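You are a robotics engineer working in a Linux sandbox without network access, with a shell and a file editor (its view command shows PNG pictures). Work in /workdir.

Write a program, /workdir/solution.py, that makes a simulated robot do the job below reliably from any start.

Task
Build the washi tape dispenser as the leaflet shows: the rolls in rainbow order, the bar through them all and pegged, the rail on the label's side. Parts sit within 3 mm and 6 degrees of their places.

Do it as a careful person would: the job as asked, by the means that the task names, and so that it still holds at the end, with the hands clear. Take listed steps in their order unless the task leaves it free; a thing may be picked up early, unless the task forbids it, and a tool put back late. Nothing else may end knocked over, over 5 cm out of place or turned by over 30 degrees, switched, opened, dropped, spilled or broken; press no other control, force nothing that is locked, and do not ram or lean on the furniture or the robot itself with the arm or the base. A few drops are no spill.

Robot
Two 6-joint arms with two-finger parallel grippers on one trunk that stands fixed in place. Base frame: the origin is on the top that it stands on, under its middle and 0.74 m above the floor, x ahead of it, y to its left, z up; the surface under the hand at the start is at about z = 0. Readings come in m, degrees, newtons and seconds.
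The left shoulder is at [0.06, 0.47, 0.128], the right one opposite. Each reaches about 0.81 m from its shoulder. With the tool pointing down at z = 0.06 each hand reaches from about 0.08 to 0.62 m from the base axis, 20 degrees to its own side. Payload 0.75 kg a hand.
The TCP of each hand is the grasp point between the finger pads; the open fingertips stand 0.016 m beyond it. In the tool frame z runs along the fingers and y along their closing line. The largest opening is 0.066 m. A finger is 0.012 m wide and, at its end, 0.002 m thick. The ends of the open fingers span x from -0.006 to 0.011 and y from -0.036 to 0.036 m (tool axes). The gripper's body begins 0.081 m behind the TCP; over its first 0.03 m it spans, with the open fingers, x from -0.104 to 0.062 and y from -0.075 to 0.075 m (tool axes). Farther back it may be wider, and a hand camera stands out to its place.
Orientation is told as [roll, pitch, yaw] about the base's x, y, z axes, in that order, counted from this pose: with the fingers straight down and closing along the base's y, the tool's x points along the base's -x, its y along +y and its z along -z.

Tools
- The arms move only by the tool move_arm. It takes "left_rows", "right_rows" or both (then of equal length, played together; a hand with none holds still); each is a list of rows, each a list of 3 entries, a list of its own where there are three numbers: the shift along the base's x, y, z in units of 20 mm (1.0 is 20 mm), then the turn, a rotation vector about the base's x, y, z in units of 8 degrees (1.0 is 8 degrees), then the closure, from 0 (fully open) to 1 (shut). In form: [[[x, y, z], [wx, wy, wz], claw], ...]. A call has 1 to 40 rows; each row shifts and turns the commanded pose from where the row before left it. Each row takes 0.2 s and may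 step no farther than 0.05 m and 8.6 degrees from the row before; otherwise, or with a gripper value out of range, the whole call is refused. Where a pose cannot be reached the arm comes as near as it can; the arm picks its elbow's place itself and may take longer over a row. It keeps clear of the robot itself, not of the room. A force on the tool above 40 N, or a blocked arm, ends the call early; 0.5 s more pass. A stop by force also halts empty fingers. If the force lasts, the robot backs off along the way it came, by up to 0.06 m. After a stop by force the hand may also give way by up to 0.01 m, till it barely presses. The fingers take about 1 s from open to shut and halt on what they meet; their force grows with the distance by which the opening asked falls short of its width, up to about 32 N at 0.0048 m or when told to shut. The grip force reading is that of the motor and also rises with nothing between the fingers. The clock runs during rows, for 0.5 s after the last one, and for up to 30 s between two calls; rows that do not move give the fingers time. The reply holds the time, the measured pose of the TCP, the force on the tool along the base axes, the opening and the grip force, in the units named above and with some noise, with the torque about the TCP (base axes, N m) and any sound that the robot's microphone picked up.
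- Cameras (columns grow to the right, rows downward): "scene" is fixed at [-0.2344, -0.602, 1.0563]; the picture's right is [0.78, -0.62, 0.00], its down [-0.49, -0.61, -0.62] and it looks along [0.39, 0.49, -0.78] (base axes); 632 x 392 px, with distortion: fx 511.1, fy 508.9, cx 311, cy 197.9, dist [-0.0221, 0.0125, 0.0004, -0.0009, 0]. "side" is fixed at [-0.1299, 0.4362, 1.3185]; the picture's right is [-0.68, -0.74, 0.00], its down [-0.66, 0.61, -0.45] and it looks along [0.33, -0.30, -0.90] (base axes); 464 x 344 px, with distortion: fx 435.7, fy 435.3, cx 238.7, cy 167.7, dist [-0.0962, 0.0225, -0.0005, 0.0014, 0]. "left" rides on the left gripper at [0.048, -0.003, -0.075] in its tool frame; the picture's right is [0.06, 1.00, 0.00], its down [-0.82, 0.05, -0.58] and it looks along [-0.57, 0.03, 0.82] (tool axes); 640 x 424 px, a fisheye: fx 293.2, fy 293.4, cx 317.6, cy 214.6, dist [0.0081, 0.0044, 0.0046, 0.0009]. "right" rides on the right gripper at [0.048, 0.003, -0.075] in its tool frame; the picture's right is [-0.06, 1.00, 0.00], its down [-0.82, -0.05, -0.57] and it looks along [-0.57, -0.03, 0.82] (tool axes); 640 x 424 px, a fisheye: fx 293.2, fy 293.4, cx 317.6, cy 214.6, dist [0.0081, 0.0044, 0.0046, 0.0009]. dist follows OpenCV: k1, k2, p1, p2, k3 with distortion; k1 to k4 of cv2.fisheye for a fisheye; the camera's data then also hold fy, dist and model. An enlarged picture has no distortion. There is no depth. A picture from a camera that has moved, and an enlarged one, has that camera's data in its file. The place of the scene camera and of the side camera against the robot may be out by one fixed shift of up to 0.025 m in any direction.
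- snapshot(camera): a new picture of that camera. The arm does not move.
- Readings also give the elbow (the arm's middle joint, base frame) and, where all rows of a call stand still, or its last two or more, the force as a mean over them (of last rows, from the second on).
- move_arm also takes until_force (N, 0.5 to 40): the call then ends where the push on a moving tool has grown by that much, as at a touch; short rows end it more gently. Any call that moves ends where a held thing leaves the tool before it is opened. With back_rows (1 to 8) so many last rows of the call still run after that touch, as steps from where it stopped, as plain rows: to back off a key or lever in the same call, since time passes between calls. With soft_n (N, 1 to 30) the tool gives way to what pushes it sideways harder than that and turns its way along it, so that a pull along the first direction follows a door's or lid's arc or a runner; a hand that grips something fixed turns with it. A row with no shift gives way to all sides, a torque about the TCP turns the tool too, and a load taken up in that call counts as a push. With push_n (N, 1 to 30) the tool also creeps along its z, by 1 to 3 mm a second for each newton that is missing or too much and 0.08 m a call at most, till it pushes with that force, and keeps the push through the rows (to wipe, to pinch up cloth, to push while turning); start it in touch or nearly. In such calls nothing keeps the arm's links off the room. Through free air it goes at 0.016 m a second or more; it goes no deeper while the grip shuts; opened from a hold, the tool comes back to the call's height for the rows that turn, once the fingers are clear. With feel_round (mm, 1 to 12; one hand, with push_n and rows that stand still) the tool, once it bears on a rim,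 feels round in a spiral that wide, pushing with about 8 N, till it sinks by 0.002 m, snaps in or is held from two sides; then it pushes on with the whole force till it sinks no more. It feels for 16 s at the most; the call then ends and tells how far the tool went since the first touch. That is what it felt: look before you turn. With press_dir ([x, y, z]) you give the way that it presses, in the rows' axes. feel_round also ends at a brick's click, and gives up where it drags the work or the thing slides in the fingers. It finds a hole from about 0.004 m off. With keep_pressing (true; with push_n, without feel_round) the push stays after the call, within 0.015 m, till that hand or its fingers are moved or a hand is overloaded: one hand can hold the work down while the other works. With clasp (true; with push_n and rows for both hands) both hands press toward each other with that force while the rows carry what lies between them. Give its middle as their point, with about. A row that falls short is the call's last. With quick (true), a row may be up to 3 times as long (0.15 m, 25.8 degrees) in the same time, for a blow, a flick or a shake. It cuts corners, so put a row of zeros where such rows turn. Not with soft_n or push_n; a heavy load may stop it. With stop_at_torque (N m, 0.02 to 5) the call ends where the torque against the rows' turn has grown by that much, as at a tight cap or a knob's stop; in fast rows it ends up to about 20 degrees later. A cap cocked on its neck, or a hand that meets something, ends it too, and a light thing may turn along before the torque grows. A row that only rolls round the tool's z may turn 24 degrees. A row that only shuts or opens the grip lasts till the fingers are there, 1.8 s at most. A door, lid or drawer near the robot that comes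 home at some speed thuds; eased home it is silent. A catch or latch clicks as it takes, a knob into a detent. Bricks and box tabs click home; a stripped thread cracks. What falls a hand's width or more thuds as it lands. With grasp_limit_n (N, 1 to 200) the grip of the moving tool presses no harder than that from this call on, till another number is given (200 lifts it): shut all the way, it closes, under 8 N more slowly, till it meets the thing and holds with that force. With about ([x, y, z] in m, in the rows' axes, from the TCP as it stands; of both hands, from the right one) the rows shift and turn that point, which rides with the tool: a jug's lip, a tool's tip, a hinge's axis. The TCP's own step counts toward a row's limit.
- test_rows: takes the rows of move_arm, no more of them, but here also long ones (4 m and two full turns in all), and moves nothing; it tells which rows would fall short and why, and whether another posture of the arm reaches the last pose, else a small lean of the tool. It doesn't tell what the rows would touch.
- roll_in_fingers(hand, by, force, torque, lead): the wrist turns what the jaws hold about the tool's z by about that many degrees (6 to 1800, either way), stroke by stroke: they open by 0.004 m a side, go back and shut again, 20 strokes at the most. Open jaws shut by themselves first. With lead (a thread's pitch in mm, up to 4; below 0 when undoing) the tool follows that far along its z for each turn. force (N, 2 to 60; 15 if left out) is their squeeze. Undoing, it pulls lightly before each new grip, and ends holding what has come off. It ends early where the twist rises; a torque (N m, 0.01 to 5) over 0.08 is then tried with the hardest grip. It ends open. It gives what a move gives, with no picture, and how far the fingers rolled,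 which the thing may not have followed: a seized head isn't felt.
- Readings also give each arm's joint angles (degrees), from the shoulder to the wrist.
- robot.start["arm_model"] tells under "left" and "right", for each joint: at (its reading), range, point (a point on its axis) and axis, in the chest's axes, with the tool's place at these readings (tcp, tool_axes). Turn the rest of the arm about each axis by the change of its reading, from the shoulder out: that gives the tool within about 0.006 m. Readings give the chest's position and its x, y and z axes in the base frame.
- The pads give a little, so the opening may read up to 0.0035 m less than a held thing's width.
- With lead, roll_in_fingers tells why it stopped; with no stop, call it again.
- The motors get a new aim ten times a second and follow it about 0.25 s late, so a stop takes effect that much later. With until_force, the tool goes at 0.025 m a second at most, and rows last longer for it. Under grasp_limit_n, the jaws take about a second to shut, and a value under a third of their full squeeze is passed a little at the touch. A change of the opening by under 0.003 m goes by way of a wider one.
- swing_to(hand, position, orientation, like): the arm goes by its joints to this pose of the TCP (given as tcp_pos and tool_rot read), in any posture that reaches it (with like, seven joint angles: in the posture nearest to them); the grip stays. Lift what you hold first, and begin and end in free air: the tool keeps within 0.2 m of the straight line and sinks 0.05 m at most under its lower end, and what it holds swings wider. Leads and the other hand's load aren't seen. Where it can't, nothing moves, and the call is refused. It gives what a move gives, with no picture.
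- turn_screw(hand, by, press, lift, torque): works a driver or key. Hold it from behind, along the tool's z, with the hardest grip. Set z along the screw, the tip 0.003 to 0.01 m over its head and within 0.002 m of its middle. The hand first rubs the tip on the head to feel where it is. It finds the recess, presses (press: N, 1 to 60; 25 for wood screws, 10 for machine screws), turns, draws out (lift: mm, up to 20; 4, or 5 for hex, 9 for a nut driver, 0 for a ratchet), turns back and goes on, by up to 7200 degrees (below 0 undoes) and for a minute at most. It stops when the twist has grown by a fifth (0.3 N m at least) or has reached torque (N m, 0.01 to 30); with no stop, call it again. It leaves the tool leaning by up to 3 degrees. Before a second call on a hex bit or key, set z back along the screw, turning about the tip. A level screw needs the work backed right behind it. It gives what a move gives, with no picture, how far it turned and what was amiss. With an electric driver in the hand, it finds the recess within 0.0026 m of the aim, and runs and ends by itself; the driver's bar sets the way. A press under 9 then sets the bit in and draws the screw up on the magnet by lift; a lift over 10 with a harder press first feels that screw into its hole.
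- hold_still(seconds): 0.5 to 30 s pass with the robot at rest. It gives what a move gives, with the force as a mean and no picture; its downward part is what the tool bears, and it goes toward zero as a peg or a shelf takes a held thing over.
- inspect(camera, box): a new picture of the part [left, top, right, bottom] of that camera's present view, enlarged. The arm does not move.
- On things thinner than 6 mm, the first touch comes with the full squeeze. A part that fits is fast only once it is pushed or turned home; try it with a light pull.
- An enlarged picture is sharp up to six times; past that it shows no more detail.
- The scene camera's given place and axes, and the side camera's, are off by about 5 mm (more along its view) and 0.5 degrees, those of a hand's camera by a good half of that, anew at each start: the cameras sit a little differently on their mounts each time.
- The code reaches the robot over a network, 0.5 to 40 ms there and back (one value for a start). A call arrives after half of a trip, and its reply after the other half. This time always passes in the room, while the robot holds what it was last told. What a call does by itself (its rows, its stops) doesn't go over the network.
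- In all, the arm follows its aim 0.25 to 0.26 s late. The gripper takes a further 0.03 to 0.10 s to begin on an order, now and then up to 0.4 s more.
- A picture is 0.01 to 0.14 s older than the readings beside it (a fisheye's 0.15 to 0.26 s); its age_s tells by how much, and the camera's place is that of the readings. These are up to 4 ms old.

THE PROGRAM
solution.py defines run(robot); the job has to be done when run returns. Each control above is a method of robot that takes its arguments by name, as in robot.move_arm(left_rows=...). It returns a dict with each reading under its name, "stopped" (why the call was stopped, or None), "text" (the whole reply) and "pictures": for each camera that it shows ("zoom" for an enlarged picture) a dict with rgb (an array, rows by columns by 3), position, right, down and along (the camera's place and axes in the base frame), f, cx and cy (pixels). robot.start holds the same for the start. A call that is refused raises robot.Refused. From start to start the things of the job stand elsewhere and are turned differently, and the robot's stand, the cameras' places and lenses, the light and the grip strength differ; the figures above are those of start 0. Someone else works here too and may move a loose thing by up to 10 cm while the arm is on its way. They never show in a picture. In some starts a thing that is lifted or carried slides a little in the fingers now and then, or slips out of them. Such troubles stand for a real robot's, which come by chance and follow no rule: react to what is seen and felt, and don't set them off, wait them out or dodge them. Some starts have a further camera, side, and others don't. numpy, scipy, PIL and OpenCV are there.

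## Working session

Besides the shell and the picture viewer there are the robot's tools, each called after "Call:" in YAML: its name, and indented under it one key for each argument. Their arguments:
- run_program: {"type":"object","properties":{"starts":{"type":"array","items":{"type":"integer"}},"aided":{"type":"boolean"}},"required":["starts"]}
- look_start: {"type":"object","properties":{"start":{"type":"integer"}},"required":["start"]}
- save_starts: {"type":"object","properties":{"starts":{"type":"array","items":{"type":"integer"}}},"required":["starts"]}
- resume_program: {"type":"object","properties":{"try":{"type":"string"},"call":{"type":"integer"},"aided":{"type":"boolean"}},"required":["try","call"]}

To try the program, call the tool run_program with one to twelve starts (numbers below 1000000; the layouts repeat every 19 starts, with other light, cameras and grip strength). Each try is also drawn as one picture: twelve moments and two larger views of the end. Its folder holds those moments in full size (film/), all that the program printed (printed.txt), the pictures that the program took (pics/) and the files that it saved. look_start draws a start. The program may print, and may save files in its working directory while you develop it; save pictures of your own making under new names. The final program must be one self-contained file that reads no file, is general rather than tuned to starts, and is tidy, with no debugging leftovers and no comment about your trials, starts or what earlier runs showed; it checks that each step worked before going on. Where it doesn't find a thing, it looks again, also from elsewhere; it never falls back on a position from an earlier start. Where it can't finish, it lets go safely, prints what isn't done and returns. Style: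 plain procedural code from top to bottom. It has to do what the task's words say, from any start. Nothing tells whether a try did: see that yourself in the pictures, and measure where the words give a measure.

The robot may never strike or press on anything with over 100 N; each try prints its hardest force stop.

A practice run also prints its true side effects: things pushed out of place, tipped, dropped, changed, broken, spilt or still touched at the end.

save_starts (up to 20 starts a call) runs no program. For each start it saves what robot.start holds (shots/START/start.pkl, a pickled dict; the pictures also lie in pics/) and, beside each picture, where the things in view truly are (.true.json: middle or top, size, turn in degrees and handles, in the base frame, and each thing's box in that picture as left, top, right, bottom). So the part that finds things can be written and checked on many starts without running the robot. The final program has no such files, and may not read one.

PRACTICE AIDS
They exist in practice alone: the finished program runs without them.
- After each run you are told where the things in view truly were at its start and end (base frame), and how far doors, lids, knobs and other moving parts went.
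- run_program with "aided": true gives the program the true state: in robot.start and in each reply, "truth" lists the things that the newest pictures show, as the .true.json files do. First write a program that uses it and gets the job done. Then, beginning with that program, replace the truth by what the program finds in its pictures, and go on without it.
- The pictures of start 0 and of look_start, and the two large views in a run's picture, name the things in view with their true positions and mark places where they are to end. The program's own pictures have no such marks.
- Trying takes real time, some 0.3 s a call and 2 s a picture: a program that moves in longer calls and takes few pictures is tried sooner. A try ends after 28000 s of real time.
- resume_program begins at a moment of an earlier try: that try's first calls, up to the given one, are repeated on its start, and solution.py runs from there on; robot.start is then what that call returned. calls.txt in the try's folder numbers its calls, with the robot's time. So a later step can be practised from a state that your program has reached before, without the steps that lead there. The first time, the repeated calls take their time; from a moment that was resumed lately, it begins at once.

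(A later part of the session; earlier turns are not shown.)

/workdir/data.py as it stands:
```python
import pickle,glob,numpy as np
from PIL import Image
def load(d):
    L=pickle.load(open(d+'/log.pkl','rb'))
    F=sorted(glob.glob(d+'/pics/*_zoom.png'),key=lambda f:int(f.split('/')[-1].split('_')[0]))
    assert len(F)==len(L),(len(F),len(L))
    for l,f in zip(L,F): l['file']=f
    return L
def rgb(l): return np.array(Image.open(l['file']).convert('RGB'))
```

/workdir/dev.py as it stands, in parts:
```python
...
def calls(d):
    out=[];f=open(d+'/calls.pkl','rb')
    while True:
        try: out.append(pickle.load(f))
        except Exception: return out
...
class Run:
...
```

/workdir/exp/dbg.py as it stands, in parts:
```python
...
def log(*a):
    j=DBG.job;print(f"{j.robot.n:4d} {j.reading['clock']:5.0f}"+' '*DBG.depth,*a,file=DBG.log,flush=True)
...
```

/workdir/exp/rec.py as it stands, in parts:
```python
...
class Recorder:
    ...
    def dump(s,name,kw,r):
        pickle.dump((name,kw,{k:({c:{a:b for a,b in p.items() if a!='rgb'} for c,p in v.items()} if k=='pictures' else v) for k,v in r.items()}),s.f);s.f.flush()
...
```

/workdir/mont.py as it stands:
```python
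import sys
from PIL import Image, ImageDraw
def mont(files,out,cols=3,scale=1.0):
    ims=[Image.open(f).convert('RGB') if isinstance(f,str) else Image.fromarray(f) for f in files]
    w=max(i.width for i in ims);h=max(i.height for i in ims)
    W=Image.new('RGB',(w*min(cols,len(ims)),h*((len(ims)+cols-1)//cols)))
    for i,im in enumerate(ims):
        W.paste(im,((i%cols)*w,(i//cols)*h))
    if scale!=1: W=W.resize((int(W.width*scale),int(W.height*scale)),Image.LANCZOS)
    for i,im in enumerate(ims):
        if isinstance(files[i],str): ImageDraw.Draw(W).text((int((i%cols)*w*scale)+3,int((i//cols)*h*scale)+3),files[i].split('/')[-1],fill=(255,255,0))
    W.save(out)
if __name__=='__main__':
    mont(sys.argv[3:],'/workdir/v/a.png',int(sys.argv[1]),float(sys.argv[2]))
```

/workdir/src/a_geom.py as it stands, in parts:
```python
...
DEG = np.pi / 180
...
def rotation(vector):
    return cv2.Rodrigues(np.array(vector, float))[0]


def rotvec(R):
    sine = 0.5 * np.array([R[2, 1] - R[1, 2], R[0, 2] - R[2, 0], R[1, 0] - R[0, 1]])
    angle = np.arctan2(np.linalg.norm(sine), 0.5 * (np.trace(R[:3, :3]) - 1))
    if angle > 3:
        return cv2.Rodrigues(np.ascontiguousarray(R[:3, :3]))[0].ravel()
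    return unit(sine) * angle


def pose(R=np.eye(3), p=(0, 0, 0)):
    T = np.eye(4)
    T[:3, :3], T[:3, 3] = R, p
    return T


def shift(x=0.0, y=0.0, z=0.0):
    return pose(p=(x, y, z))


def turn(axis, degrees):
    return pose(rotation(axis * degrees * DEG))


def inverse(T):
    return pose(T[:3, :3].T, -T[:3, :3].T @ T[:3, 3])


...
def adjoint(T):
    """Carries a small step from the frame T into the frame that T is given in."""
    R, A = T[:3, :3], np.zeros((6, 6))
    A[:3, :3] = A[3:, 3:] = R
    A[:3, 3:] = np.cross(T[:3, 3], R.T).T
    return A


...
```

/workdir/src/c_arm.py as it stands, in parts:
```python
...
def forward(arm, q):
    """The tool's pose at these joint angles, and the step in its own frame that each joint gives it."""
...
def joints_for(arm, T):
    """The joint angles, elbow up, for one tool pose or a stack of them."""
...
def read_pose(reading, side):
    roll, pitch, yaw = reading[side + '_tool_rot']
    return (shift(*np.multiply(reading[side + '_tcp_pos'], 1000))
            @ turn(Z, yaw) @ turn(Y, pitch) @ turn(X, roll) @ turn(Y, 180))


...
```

```bash
cd /workdir && cat > jq.py <<'E'
from dev import *
def seq(R,side):
    a=R.job.arms[side=='right'];T=read_pose(R.C[0][2],side);q0=joints_for(a,T);out=[]
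    for i,(n,kw,r) in enumerate(R.C):
        if n not in('move_arm','hold_still'): continue
        cs=[]
        for p,w,c in kw.get(side+'_rows',[]):
            T=pose(rotation(np.array(w)*8*DEG)@T[:3,:3],T[:3,3]+20*np.array(p));cs.append(joints_for(a,T))
        q=joints_for(a,read_pose(r,side));out.append(Record(i=i,cmd=joints_for(a,T),cs=cs,q=q,q0=q0,T=T,t=r['clock'],r=r));q0=q
    return out
if __name__=='__main__':
    R=Run(sys.argv[1]);a=R.job.arms[sys.argv[2]=='right']
    for s in seq(R,sys.argv[2]):
        if int(sys.argv[3])<=s.i<=int(sys.argv[4]): print(s.i,len(s.cs),'dq',' '.join('%5.2f'%v for v in (s.q-s.q0)/DEG),' e',' '.join('%5.2f'%v for v in (s.cmd-s.q)/DEG))
E
./py jq.py 016_start36 left 60 135
```

```text
61 4 dq  0.07  0.06  5.14  0.43 -5.60 -0.19  e -0.28  0.38 -0.25  1.01 -0.13 -0.67
62 4 dq -0.07  0.81  3.01  0.44 -4.12 -0.23  e -0.34  0.79 -0.63  0.74  0.20 -0.54
63 0 dq  0.00  0.06 -0.06 -0.03  0.10  0.11  e -0.34  0.73 -0.57  0.76  0.10 -0.65
66 2 dq -0.11  0.05  0.05  0.11 -0.10 -0.05  e -0.40  0.79 -0.96  0.54  0.36 -0.48
67 2 dq -0.09  0.24 -0.01 -0.14  0.07  0.16  e -0.42  0.71 -0.94  0.70  0.27 -0.65
68 0 dq -0.00  0.03 -0.01  0.00 -0.02 -0.00  e -0.42  0.68 -0.92  0.70  0.28 -0.65
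71 2 dq  0.02  0.01 -0.03 -0.12  0.03  0.08  e -0.36 -0.54 -0.91  0.79 -0.05 -0.69
72 2 dq  0.01 -0.02 -0.02 -0.00 -0.16  0.01  e -0.33 -0.63 -0.89  0.77  0.04 -0.69
73 5 dq -0.03  0.18  0.83  0.00 -1.31 -0.02  e -0.29  1.21 -0.36  0.79 -0.19 -0.84
74 0 dq -0.00  0.02 -0.04  0.00  0.02 -0.00  e -0.29  1.19 -0.33  0.79 -0.21 -0.83
77 2 dq  0.04  0.20 -1.72 -0.31  2.21  0.06  e -0.25  0.06 -1.13  0.70  0.23 -0.59
78 0 dq -0.03  0.01 -0.15  0.01  0.05 -0.04  e -0.22  0.06 -0.98  0.69  0.19 -0.55
79 0 dq -0.00 -0.06  0.09  0.00 -0.14 -0.00  e -0.21  0.11 -1.07  0.69  0.32 -0.55
82 2 dq -0.01 -0.01 -0.07  0.20  0.28  0.00  e -0.15 -0.17 -0.68  0.63  0.31 -0.65
83 2 dq  0.01  0.04  0.05 -0.00  0.01  0.01  e -0.14 -0.22 -0.74  0.67  0.41 -0.67
84 0 dq  0.00 -0.02  0.05 -0.00 -0.03  0.00  e -0.15 -0.20 -0.79  0.67  0.44 -0.67
87 2 dq -0.00 -0.05  0.09  0.00 -0.04 -0.00  e -0.11 -0.16 -0.82  0.67  0.23 -0.66
88 2 dq -0.02  0.05 -0.05  0.00  0.11 -0.02  e -0.05 -0.22 -0.75  0.67 -0.13 -0.64
89 2 dq  0.02  0.03 -0.18 -0.01  0.14  0.02  e -0.03 -0.24 -0.58  0.67 -0.34 -0.67
90 5 dq  0.22  0.39  0.67 -0.48 -1.26  0.33  e  0.04  0.90  0.17  0.36 -0.76 -0.42
91 0 dq  0.01 -0.06  0.14 -0.00 -0.18  0.01  e  0.02  0.95  0.03  0.37 -0.59 -0.43
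94 2 dq  0.04  0.03 -0.88  0.02  1.36 -0.09  e -0.08 -0.98 -1.26  0.84  0.37 -0.73
95 0 dq  0.02  0.01 -0.12 -0.00  0.11  0.02  e -0.09 -0.99 -1.14  0.85  0.26 -0.75
98 2 dq -0.01 -0.02 -0.07  0.05  0.19 -0.23  e -0.17 -1.13 -0.68  0.64  0.23 -0.44
99 2 dq  0.01 -0.01 -0.06 -0.09  0.08  0.44  e -0.24 -1.24 -0.64  0.74 -0.03 -0.56
100 0 dq  0.01 -0.16  0.22 -0.03 -0.16  0.12  e -0.25 -1.08 -0.85  0.76  0.12 -0.68
103 2 dq  0.01  0.04 -0.17  0.02 -0.17 -0.10  e -0.28 -1.39 -0.48  0.70  0.16 -0.49
104 2 dq -0.00 -0.05  0.06  0.00  0.09 -0.00  e -0.34 -0.75 -0.57  0.70  0.54 -0.51
105 2 dq -0.07 -0.07  0.08  0.22  0.39 -0.07  e -0.32 -0.69 -0.63  0.49  0.27 -0.44
106 2 dq -0.17  0.05 -0.21  0.04  0.06 -0.18  e -0.22 -0.76 -0.41  0.49 -0.43 -0.27
107 2 dq -0.03 -0.03 -0.03 -0.19 -0.14 -0.04  e -0.08 -0.72 -0.42  0.69 -0.33 -0.26
108 2 dq  0.05 -0.04  0.62 -0.01 -0.58  0.06  e  0.04 -0.68 -1.05  0.66  0.73 -0.33
109 2 dq -0.02 -0.01 -0.11  0.09  0.42  0.04  e  0.18 -1.45 -0.81  0.57 -0.02 -0.35
110 5 dq  0.47 -0.02  0.92 -0.59 -2.10  0.36  e -0.05  0.60 -0.39  0.66  0.02 -0.33
111 0 dq  0.01  0.03 -0.04 -0.00  0.01  0.01  e -0.05  0.57 -0.35  0.66  0.02 -0.33
114 2 dq  0.02  0.02 -1.73  0.31  2.31  0.04  e -0.16  0.01 -1.30  0.76  0.41 -0.71
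115 0 dq  0.01  0.01 -0.08 -0.00  0.07  0.01  e -0.17 -0.01 -1.21  0.76  0.34 -0.71
118 2 dq -0.00  0.02 -0.07  0.00  0.15 -0.01  e -0.33  0.23 -0.78  0.60  0.34 -0.56
119 2 dq -0.20  0.15 -0.09  0.00  0.15 -0.00  e -0.33  0.42 -0.70  0.60 -0.00 -0.55
120 2 dq -0.19 -0.06  0.16  0.04 -0.20 -0.20  e -0.18  0.66 -0.88  0.56  0.23 -0.36
121 2 dq -0.01  0.19 -0.47  0.00  0.09 -0.01  e -0.01  0.68 -0.37  0.57  0.10 -0.38
122 2 dq  0.16  0.23  0.19 -0.03  0.29  0.17  e -0.07  0.72 -0.65  0.60  0.46 -0.56
123 0 dq -0.01  0.08  0.05  0.03  0.17 -0.12  e -0.06  0.64 -0.70  0.57  0.29 -0.44
126 2 dq  0.01 -0.03  0.10 -0.01 -0.57  0.02  e -0.16  0.19 -0.72  0.60  0.29 -0.54
127 2 dq -0.00  0.04  0.00  0.01  0.46 -0.01  e -0.18 -0.56 -0.70  0.59  0.39 -0.52
128 2 dq  0.00 -0.00 -0.01  0.00  0.02 -0.00  e -0.20 -0.70 -0.69  0.59 -0.22 -0.53
129 2 dq  0.02 -0.05  0.05 -0.01 -0.60  0.03  e -0.24 -0.80 -0.74  0.60  0.18 -0.56
130 2 dq -0.02 -0.10  0.14  0.01  0.36 -0.03  e -0.26 -0.82 -0.87  0.59  0.44 -0.52
131 2 dq  0.02  0.07 -0.15 -0.01 -0.12  0.02  e -0.30 -0.33 -0.69  0.60 -0.09 -0.55
132 5 dq -0.01 -0.03  1.16 -0.01 -1.53  0.02  e -0.26  0.89 -0.00  0.47 -0.60 -0.62
133 0 dq -0.00  0.03 -0.03  0.00 -0.00 -0.00  e -0.26  0.86  0.02  0.47 -0.60 -0.62
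```

```bash
cd /workdir && cat > jfit.py <<'E'
from jq import *
D={}
for d in sorted(glob.glob('runs/01[56]*')):
    R=Run(d[5:])
    for side in('left','right'):
        S=[]
        for s in seq(R,side):
            if 'out of reach' in s.r['text'] or s.r['stopped']: break
            s.w=s.r[side+'_gripper_width'];s.F=s.r[side+'_contact_force'];del s.r;S.append(s)
        D[d[5:],side]=S
pickle.dump(D,open('v/joints.pkl','wb'))
E
./py jfit.py; cat > jfit2.py <<'E'
from dev import *
D=pickle.load(open('v/joints.pkl','rb'))
def grav(q):
    a=Record(shoulder=np.zeros(3));T,J=forward(a,q);hand=T@shift(z=-120);Jh=(adjoint(pose(T[:3,:3]))@adjoint(shift(z=120))@J)[2]
    s1,s2=np.sin(q[1]),np.sin(q[1]+q[2])
    return -Jh/300+np.array([0,1.5*s1+.5*s2,.5*s2,0,0,0])
if __name__=='__main__':
  for (d,side),S in D.items():
    o=[]
    for j in range(6):
        A=[];b=[]
        for s in S:
            if len(s.cs)<4: continue
            c=np.array(s.cs)[-4:,j]/DEG;dd=np.diff(c)
            if abs(dd[:2]).min()>0.15 and dd[0]*dd[1]>0 and abs(dd[2])<1e-3: A.append([1,np.sign(dd[1]),grav(s.q)[j]]);b.append((s.cmd-s.q)[j]/DEG)
        A,b=np.array(A),np.array(b);w=np.ones(len(b))
        for _ in range(8): x=np.linalg.lstsq(A*w[:,None],b*w,rcond=1e-4)[0];r=b-A@x;w=1/np.sqrt(1+(r/.15)**2)
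        o.append('%5.2f %4.2f %5.2f (%.2f)'%(*x,1.48*np.median(abs(r))))
    print(d[2:3]+d[9:],side[0],len(b),'|'.join(o))
E
./py jfit2.py
```

```text
523 l 40  0.12 -0.08 -0.00 (0.35)| 0.86 0.83 -0.42 (0.31)| 4.30 0.79 -2.94 (0.48)|-0.46 0.49 -4.45 (0.39)|-0.01 -0.01  2.48 (0.46)| 0.16 -0.21 -0.00 (0.70)
523 r 58  0.25 0.14 -0.00 (0.43)| 0.63 0.48 -0.54 (0.30)|-0.83 0.41  0.74 (0.31)|-0.30 0.20 -9.84 (0.48)|-0.86 0.13 -3.35 (0.60)| 0.43 0.24 -0.00 (0.81)
528 l 31 -0.21 -0.25  0.00 (0.53)| 0.66 0.67 -0.40 (0.29)| 6.44 0.39 -3.54 (0.68)| 0.53 0.41  0.05 (1.00)|-1.24 0.14  1.38 (1.05)|-0.02 -0.29  0.00 (0.85)
528 r 46 -0.05 0.14  0.00 (0.49)| 0.66 0.63 -0.45 (0.24)|-2.74 0.33  1.95 (0.28)|-0.19 0.21 -6.99 (1.58)|-0.26 0.28 -1.41 (0.27)|-0.08 -0.04  0.00 (0.58)
531 l 32 -0.32 -0.07 -0.00 (0.25)| 0.82 0.73 -0.48 (0.27)|-4.32 0.56  3.01 (0.53)| 0.24 0.65  3.95 (0.34)|-0.47 0.10  7.23 (0.30)|-0.24 0.01 -0.00 (0.85)
531 r 46 -0.50 0.47  0.00 (0.30)| 0.81 0.72 -0.38 (0.17)|-0.41 0.39  0.36 (0.47)|-0.53 0.35 -19.55 (0.82)|-1.35 0.77  0.44 (0.66)| 0.40 -0.31 -0.00 (0.60)
535 l 25  0.07 0.07 -0.00 (0.28)| 1.05 0.75 -0.62 (0.34)| 1.01 0.60 -0.81 (0.26)|-0.07 0.34 -2.84 (0.61)|-0.48 0.29 -1.69 (0.58)| 0.05 0.06  0.00 (0.44)
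535 r 19 -0.16 0.17 -0.00 (0.24)| 0.56 0.70 -0.34 (0.27)| 0.56 0.50 -0.14 (0.14)| 0.03 0.10 -7.44 (0.38)|-0.26 0.08 -2.05 (0.12)|-0.15 0.08  0.00 (0.32)
536 l 19 -0.02 -0.01 -0.00 (0.25)| 0.88 0.88 -0.42 (0.20)| 5.81 0.10 -3.88 (0.69)| 0.59 0.02 -1.68 (0.34)|-0.21 0.09  3.42 (0.41)|-0.22 0.06  0.00 (0.57)
536 r 15  0.56 -0.19 -0.00 (0.28)| 1.67 1.07 -0.68 (0.26)|-4.34 0.40  3.41 (0.21)|-0.64 0.41  1.26 (0.24)|-1.34 0.06 -4.02 (0.46)| 0.28 -0.27 -0.00 (0.55)
619 l 80 -0.04 -0.07 -0.00 (0.45)| 0.92 0.91 -0.50 (0.66)|-1.93 0.59  1.40 (0.72)| 0.25 0.02 -7.98 (0.84)|-0.43 0.17 -6.43 (0.69)|-0.13 -0.02 -0.00 (1.52)
619 r 110  0.77 0.05 -0.00 (0.81)| 0.31 0.56 -0.20 (0.50)| 2.54 0.59 -1.50 (0.71)|-0.68 0.32 -12.70 (0.63)|-0.94 0.25  1.44 (1.25)| 0.76 0.38  0.00 (0.70)
623 l 68  0.10 -0.14 -0.00 (0.28)| 0.57 0.57 -0.33 (0.35)|-2.46 0.46  1.73 (0.48)|-0.08 0.22 -8.95 (0.67)|-0.05 0.23 -1.96 (0.77)| 0.60 -0.59  0.00 (0.88)
623 r 118 -0.02 0.28  0.00 (0.38)| 0.28 0.74 -0.52 (0.57)|-4.18 0.50  3.39 (0.64)|-0.25 0.07 -6.83 (0.69)|-0.77 0.30 -8.89 (0.89)|-0.01 0.25 -0.00 (0.83)
628 l 68 -0.22 -0.63 -0.00 (0.50)| 1.20 0.93 -0.51 (0.50)|-2.21 0.45  2.10 (0.75)| 0.86 0.16 -16.98 (0.86)|-1.25 0.06 -8.73 (1.33)|-0.26 -0.36  0.00 (1.85)
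628 r 111  0.25 0.17 -0.00 (0.42)|-0.09 0.55 -0.16 (0.29)| 2.17 0.53 -1.56 (0.40)|-0.28 0.16 -1.42 (0.77)|-0.74 0.51  5.55 (0.41)| 0.36 0.20 -0.00 (0.54)
631 l 57 -0.35 -0.25 -0.00 (0.44)| 0.85 0.68 -0.39 (0.38)|-0.52 0.48  0.52 (0.52)| 0.32 0.58 -1.64 (1.15)|-0.28 -0.18 -2.42 (0.85)|-0.06 -0.10  0.00 (1.29)
631 r 77 -0.05 0.15 -0.00 (0.49)| 0.57 0.67 -0.21 (0.33)|-1.42 0.45  0.86 (0.91)| 0.14 0.51  2.34 (0.80)|-0.50 0.09 -4.18 (1.01)|-0.25 0.14  0.00 (0.75)
635 l 85 -0.02 -0.02 -0.00 (0.38)| 0.79 0.64 -0.46 (0.38)|-1.32 0.36  0.74 (0.52)| 0.20 0.29 -4.47 (0.64)|-0.24 0.23  1.02 (0.61)|-0.27 0.04 -0.00 (0.76)
635 r 56 -0.24 0.24 -0.00 (0.18)| 1.03 0.86 -0.42 (0.43)|-1.50 0.59  0.95 (0.63)| 0.62 0.47 -1.41 (0.51)|-0.09 0.15 -0.96 (0.79)|-0.34 0.11  0.00 (0.48)
636 l 43  0.03 -0.06  0.00 (0.40)| 0.94 0.89 -0.37 (0.39)| 3.09 -0.00 -2.21 (0.62)| 0.13 0.56 -4.47 (1.11)|-0.63 -0.05  7.84 (0.61)| 0.10 -0.04 -0.00 (0.81)
636 r 33  0.49 -0.41 -0.00 (0.26)| 1.06 0.95 -0.39 (0.42)|-3.92 0.69  2.95 (0.96)|-0.62 0.47 -9.33 (1.00)|-0.89 -0.08 -2.97 (0.85)| 0.47 0.13  0.00 (1.03)
```

```bash
cd /workdir && cat > jfit3.py <<'E'
from jfit2 import *
from scipy.optimize import least_squares
ALL={}
for (d,side),S in D.items():
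    C0=pickle.load(open(f'runs/{d}/calls.pkl','rb'))[2];a=Record(shoulder=1000*np.add(C0['arm_model'][side]['point'][1],C0['chest position']));T0=read_pose(C0,side)
    U=[s for s in S if len(s.cs)>=4 and np.abs(s.cs[-1]-s.cs[-2]).max()<1e-5 and s.T[2,3]>75]
    dd=np.array([np.diff(np.array(s.cs)[-4:-1],axis=0) for s in U])/DEG;ok=(abs(dd).min(1)>.15)&(dd[:,0]*dd[:,1]>0);sg=np.sign(dd[:,1])
    Ts=np.array([s.T for s in U]);Q=np.array([s.q for s in U]);G=np.array([grav(q) for q in Q])
    def cmd(x,Ts=Ts): return joints_for(a,shift(*x[:3])@Ts@pose(rotation(x[3:6]*DEG)))
    def res(x): return np.r_[((cmd(x)-Q)/DEG-sg*x[6:12]-G*x[12:18])[ok],x[:3]*.01,x[12:18]*.02]
    f=least_squares(res,np.zeros(18),loss='soft_l1',f_scale=.15);x=f.x;r=(cmd(x)-Q)/DEG-sg*x[6:12]-G*x[12:18]
    ALL[d,side]=Record(x=x,e=(cmd(x)-Q)/DEG,sg=sg,G=G,ok=ok,Q=Q,dd=dd,a=a,U=U)
    np.set_printoptions(precision=1);s=f'{x[:3]} {x[3:6]} {rotvec(inverse(T0)@turn(Y,180))/DEG}';np.set_printoptions(precision=2)
    print(d[2:3]+d[9:],side[0],len(U),s,'f',x[6:12],'g',x[13:17],'r',np.array([1.48*np.median(abs(r[ok[:,j],j])) for j in range(6)]))
pickle.dump(ALL,open('v/jall.pkl','wb'))
E
./py jfit3.py | sed -E 's/ +/ /g; s/\[ /[/g; s/ \]/]/g; s/0\././g'
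```

```text
523 l 44 [-.8 1.5 5.] [-. -.9 -.1] [.1 -.9 -.] f [.07 .77 .43 .16 .18 .13] g [-.39 -.14 -2.57 -.71] r [.15 .19 .26 .17 .23 .39]
523 r 54 [.2 -.4 4.5] [-.3 -.8 -.1] [-.3 -.6 .1] f [.14 .56 .38 .13 .23 .16] g [-.35 -.26 -1.29 -.84] r [.16 .15 .22 .14 .22 .18]
528 l 32 [-1. -. 1.4] [1.1 -.8 .1] [.9 -.6 -.3] f [.14 .68 .41 .11 .21 .18] g [-.39 -.22 -1.85 -.82] r [.2 .2 .28 .11 .25 .29]
528 r 34 [-.8 .1 4.9] [-.3 -.8 -.] [-.4 -.6 .] f [.22 .64 .43 .25 .27 .29] g [-.42 -.24 -1.41 -1.87] r [.16 .2 .19 .17 .24 .2]
531 l 34 [-.2 -.4 5.9] [.8 -.7 -.] [.7 -.6 -.2] f [.12 .58 .42 .2 .2 .15] g [-.33 -.3 -1.45 .08] r [.18 .2 .16 .14 .13 .22]
531 r 23 [-.6 -.8 7.2] [-1. -.8 .] [-.7 -.4 .3] f [.17 .57 .38 .11 .17 .14] g [-.39 -.26 -.33 -1.52] r [.14 .17 .15 .1 .12 .2]
535 l 30 [-1.4 .9 4.] [.5 -.6 -.] [.5 -.5 -.] f [.15 .62 .45 .09 .2 .2] g [-.4 -.25 -2.58 -.21] r [.23 .18 .18 .13 .11 .24]
535 r 17 [.3 -.2 5.5] [.1 -.9 .] [.1 -.8 .2] f [.14 .63 .48 .13 .22 .1] g [-.33 -.26 -2.69 -1.16] r [.14 .16 .17 .06 .19 .21]
536 l 27 [-.4 -.6 7.2] [.6 -.9 .1] [.5 -.6 -.1] f [.11 .75 .45 .16 .21 .21] g [-.42 -.18 -2.27 -1.97] r [.15 .17 .1 .15 .14 .14]
536 r 16 [-1.5 -.5 1.3] [-1.1 -.7 -.1] [-.8 -.5 .4] f [.21 .62 .39 .04 .23 .29] g [-.4 -.33 -1.8 -1.35] r [.27 .29 .11 .1 .18 .09]
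619 l 82 [.6 .8 6.7] [.7 -.8 .1] [.7 -.6 -.2] f [.04 .75 .46 .18 .24 .24] g [-.39 -.3 -1.44 -.] r [.25 .34 .42 .2 .39 .3]
619 r 76 [-.6 -.3 8.2] [-1. -.7 -.1] [-.7 -.4 .2] f [.09 .66 .44 .15 .22 .16] g [-.41 -.28 -1.81 -1.02] r [.24 .29 .31 .15 .27 .26]
623 l 72 [.8 .2 5.4] [.1 -1.1 -.] [.1 -.9 -.] f [.01 .62 .46 .12 .26 .11] g [-.31 -.35 -2.11 -.2] r [.14 .24 .18 .15 .13 .21]
623 r 82 [.8 1.4 3.6] [-.5 -.8 .1] [-.3 -.6 .1] f [.17 .61 .4 .08 .19 .16] g [-.34 -.26 -2.35 -.79] r [.19 .23 .16 .2 .24 .2]
628 l 65 [-1. .7 1.3] [1.1 -.7 -.] [.9 -.6 -.3] f [.09 .7 .47 .06 .12 .07] g [-.36 -.25 -2.73 -.81] r [.2 .35 .31 .15 .25 .33]
628 r 70 [.5 .2 4.6] [-.3 -.7 -.1] [-.4 -.6 .] f [.11 .58 .52 .19 .26 .2] g [-.33 -.38 -1.79 -1.1] r [.22 .24 .25 .17 .17 .25]
631 l 58 [-.9 .9 6.5] [.8 -.8 -.] [.7 -.6 -.2] f [.08 .6 .37 .14 .16 .18] g [-.4 -.27 -2.51 -.92] r [.2 .29 .18 .2 .19 .21]
631 r 60 [-.9 -.9 7.] [-1. -.6 .1] [-.7 -.4 .3] f [.14 .61 .43 .11 .16 .2] g [-.34 -.3 -1.96 -.78] r [.15 .24 .19 .13 .19 .2]
635 l 91 [-.7 .3 3.5] [.5 -.5 .2] [.5 -.5 -.] f [.14 .6 .43 .13 .22 .15] g [-.35 -.3 -2.22 -.27] r [.21 .3 .21 .18 .22 .28]
635 r 50 [.5 .3 5.3] [.1 -1. -.] [.1 -.8 .2] f [.15 .64 .36 .18 .22 .18] g [-.31 -.3 -1.65 -.43] r [.12 .25 .18 .13 .14 .19]
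636 l 45 [.3 -.6 8.7] [.6 -1.1 .1] [.5 -.6 -.1] f [.1 .68 .4 .16 .17 .23] g [-.32 -.4 -1.99 -1.68] r [.14 .3 .35 .16 .29 .2]
636 r 28 [-1.4 -.6 9.3] [-1.1 -.7 -.] [-.8 -.5 .4] f [.2 .62 .42 .13 .25 .17] g [-.43 -.23 -1.57 -.94] r [.22 .24 .16 .13 .22 .11]
```

```bash
cd /workdir && cat > jfit4.py <<'E'
from jfit2 import *
from scipy.optimize import least_squares
ALL=pickle.load(open('v/jall.pkl','rb'));M=[]
for k,((d,side),S) in enumerate(D.items()):
    A=ALL[d,side];a=A.a;x=A.x;lab={}
    for l in open(f'runs/{d}/log.txt'):
        w=l.split()
        if len(w)>3 and w[2]=='slide': lab[int(w[0])]='slide';last=int(w[0])
        if len(w)>4 and w[2]=='gives_way': lab[last]='push' if w[4]=='True' and float(w[5])>0 else 'bad'
        if len(w)>3 and w[2]=='mount' and w[3]=='bar': break
    end=int(w[0])
    for s,nx in zip(S,S[1:]):
        if not s.cs or s.i>end or np.ptp([s.cs[0],*s.cs],axis=0).max()<1e-6 and s.i not in lab: continue
        Ts=np.array([forward(a,q)[0] for q in s.cs[-8:]]);kind=lab.get(s.i,'settle' if len(s.cs)==2 else 'travel')
        if kind=='bad': continue
        Ts=np.concatenate([Ts[:1]]*(8-len(Ts))+[Ts]);T,J=forward(a,s.q)
        M.append(Record(k=k,i=s.i,kind=kind,c=joints_for(a,shift(*x[:3])@Ts@pose(rotation(x[3:6]*DEG)))/DEG,q0=s.q0/DEG,q=s.q/DEG,G=grav(s.q),J=adjoint(pose(T[:3,:3]))@J*DEG,R=T[:3,:3],n=len(s.cs),after=None if nx.cs else (nx.q-s.q)/DEG))
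pickle.dump(M,open('v/jm.pkl','wb'))
E
./py jfit4.py; cat > jfit5.py <<'E'
from dev import *
from scipy.optimize import least_squares
M=pickle.load(open('v/jm.pkl','rb'));g=lambda k:np.array([getattr(m,k) for m in M])
C,Q0,Q,G,J,kind,K=map(g,'c q0 q G J kind k'.split())
def model(x):
    q=Q0.copy()
    for r in range(8):
        c=C[:,r]-G*x[6:12]-x[12:18];q=np.clip(q,c-x[:6],c+x[:6])
    return q
mad=lambda v:1.48*np.median(abs(v),0)
if __name__=='__main__':
  for kd in('travel','slide','push','settle'):
    m=kind==kd;x=least_squares(lambda x:(model(x)-Q)[m].ravel(),np.r_[.13,.63,.43,.14,.21,.18,0,-.37,-.28,-2,-.9,0,np.zeros(6)],loss='soft_l1',f_scale=.1).x
    r=(Q-model(x))[m];t=np.einsum('nij,nj->ni',J[m],r);t[:,3:]/=DEG
    af=np.array([n.J@n.after for n in M if n.kind==kd and n.after is not None]);af[:,3:]/=DEG
    print(kd,m.sum(),'f',x[:6],'g',x[7:11],'c',x[12:],'\n   joint',mad(r),'tcp',mad(t),'after',mad(af))
E
./py jfit5.py
```

```text
travel 660 f [0.12 0.59 0.41 0.13 0.19 0.17] g [-0.34 -0.36 -1.99 -0.61] c [-0.01 -0.01  0.14  0.   -0.   -0.01] 
   joint [0.19 0.24 0.23 0.17 0.22 0.23] tcp [1.07 0.95 1.35 0.18 0.21 0.17] after [0.3  0.15 0.3  0.   0.04 0.  ]
slide 504 f [0.17 0.75 0.45 0.14 0.21 0.17] g [-0.3  -0.1  -1.88 -0.93] c [-0.01 -0.23 -0.26  0.01 -0.02  0.  ] 
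   joint [0.09 0.22 0.27 0.19 0.24 0.22] tcp [0.71 0.8  1.4  0.22 0.18 0.18] after [0.15 0.15 0.44 0.01 0.01 0.  ]
push 47 f [0.25 6.85 0.6  0.23 0.27 0.19] g [-0.08 -0.7  -0.26  0.46] c [-0.08 -6.89  0.36  0.01  0.12  0.01] 
   joint [0.13 0.13 0.21 0.12 0.31 0.21] tcp [0.65 0.9  1.1  0.23 0.18 0.21] after [0.15 0.15 0.3  0.   0.   0.  ]
settle 744 f [0.21 0.93 0.46 0.19 0.26 0.18] g [-0.43 -0.45 -1.3  -0.98] c [-0.01  0.08  0.25  0.02  0.01 -0.  ] 
   joint [0.05 0.05 0.09 0.1  0.2  0.14] tcp [0.55 0.65 0.51 0.19 0.14 0.12] after [0.15 0.15 0.15 0.   0.   0.  ]
```

```bash
cd /workdir && cat > jfit6.py <<'E'
from jfit5 import *
import jfit5
a=Record(shoulder=np.zeros(3))
def g2(q,back):
    T,J=forward(a,q);return (adjoint(pose(T[:3,:3])@shift(z=back))@J)[2]/100
m=(kind=='travel')|(kind=='slide')
for name,GG in [('old',G.copy())]+[(b,np.array([g2(q*DEG,b) for q in Q])) for b in (0,120)]:
    G[:]=GG
    x=least_squares(lambda x:np.r_[(model(x)-Q)[m].ravel(),x[12:]*(100 if name=='old' else np.array([100,.1,100,100,100,100]))],np.r_[.13,.63,.43,.14,.21,.18,np.zeros(12)],loss='soft_l1',f_scale=.1).x
    r=(Q-model(x));t=np.einsum('nij,nj->ni',J,r);t[:,3:]/=DEG;print(name,'f',x[:6],'g',x[7:11].round(3).tolist(),'c',x[13],mad(r[m]),mad(t[m]))
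dq=Q-Q0;sg=np.sign(C[:,-1]-G*x[6:12]-x[12:]-Q)
for j in range(6):
    o=[]
    for same in (1,-1):
        P=[]
        for n in range(1,len(Q)):
            if kind[n] in('slide','push') and dq[n,j]*sg[n,j]>.15:
                for p in range(n-1,max(n-8,0),-1):
                    if K[p]==K[n] and dq[p,j]*sg[p,j]>.15 and sg[p,j]*sg[n,j]==same and abs(Q[p]-Q[n]).max()<5: P.append((r[p,j],r[n,j]));break
        P=np.clip(P,-.7,.7);o.append('%d corr %.2f'%(len(P),np.corrcoef(P.T)[0,1]))
    s=(kind=='settle');over=(abs(C[:,-1]-G*x[6:12]-x[12:]-Q0)-x[:6])[s,j];mv=(dq*np.sign(C[:,-1]-G*x[6:12]-x[12:]-Q0))[s,j]
    print(j,o,' '.join('%.2f:%.2f/%.2f/%.2f'%(lo+.05,*np.percentile(mv[(over>lo)&(over<lo+.1)],[20,50,80])) for lo in np.arange(-.1,.5,.1) if ((over>lo)&(over<lo+.1)).sum()>4))
E
./py jfit6.py
```

```text
old f [0.14 0.66 0.42 0.14 0.2  0.17] g [-0.362, -0.273, -1.939, -0.734] c 0.00021360045692749604 [0.15 0.25 0.24 0.17 0.23 0.23] [0.94 0.9  1.54 0.2  0.21 0.17]
0 f [0.14 0.65 0.41 0.14 0.2  0.17] g [0.255, 0.13, 0.258, 0.098] c 0.21016158665082726 [0.15 0.27 0.25 0.17 0.23 0.23] [0.99 0.91 1.75 0.21 0.21 0.17]
120 f [0.14 0.66 0.42 0.14 0.2  0.17] g [0.299, 0.136, 0.646, 0.245] c 0.3522072459537223 [0.15 0.26 0.24 0.17 0.23 0.23] [0.94 0.9  1.61 0.21 0.21 0.17]
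0 ['50 corr 0.38', '20 corr 0.18'] -0.05:-0.01/0.01/0.04 0.05:-0.01/0.02/0.10 0.15:0.01/0.08/0.18 0.25:0.04/0.15/0.20 0.35:0.18/0.29/0.38 0.45:0.24/0.35/0.44
1 ['154 corr 0.68', '56 corr 0.07'] -0.05:-0.01/0.04/0.10 0.05:-0.00/0.05/0.16 0.15:0.00/0.04/0.09 0.25:0.04/0.11/0.28 0.35:0.01/0.08/0.29 0.45:0.09/0.27/0.46
2 ['133 corr 0.36', '77 corr 0.21'] -0.05:-0.04/0.03/0.16 0.05:-0.06/0.02/0.20 0.15:-0.01/0.11/0.30 0.25:0.10/0.26/0.44 0.35:0.25/0.44/0.74 0.45:0.30/0.44/0.67
3 ['72 corr 0.40', '44 corr -0.02'] -0.05:-0.04/0.01/0.09 0.05:-0.04/0.03/0.14 0.15:-0.03/0.06/0.26 0.25:0.04/0.16/0.38 0.35:0.15/0.25/0.41 0.45:0.19/0.41/0.54
4 ['131 corr 0.27', '94 corr 0.10'] -0.05:-0.02/0.07/0.23 0.05:-0.06/0.09/0.26 0.15:-0.02/0.11/0.32 0.25:0.05/0.21/0.40 0.35:0.11/0.29/0.51 0.45:0.22/0.45/0.71
5 ['61 corr 0.37', '47 corr -0.15'] -0.05:-0.06/0.02/0.15 0.05:-0.04/0.07/0.22 0.15:0.00/0.14/0.30 0.25:-0.02/0.16/0.43 0.35:-0.01/0.16/0.36 0.45:0.39/0.48/0.84
```

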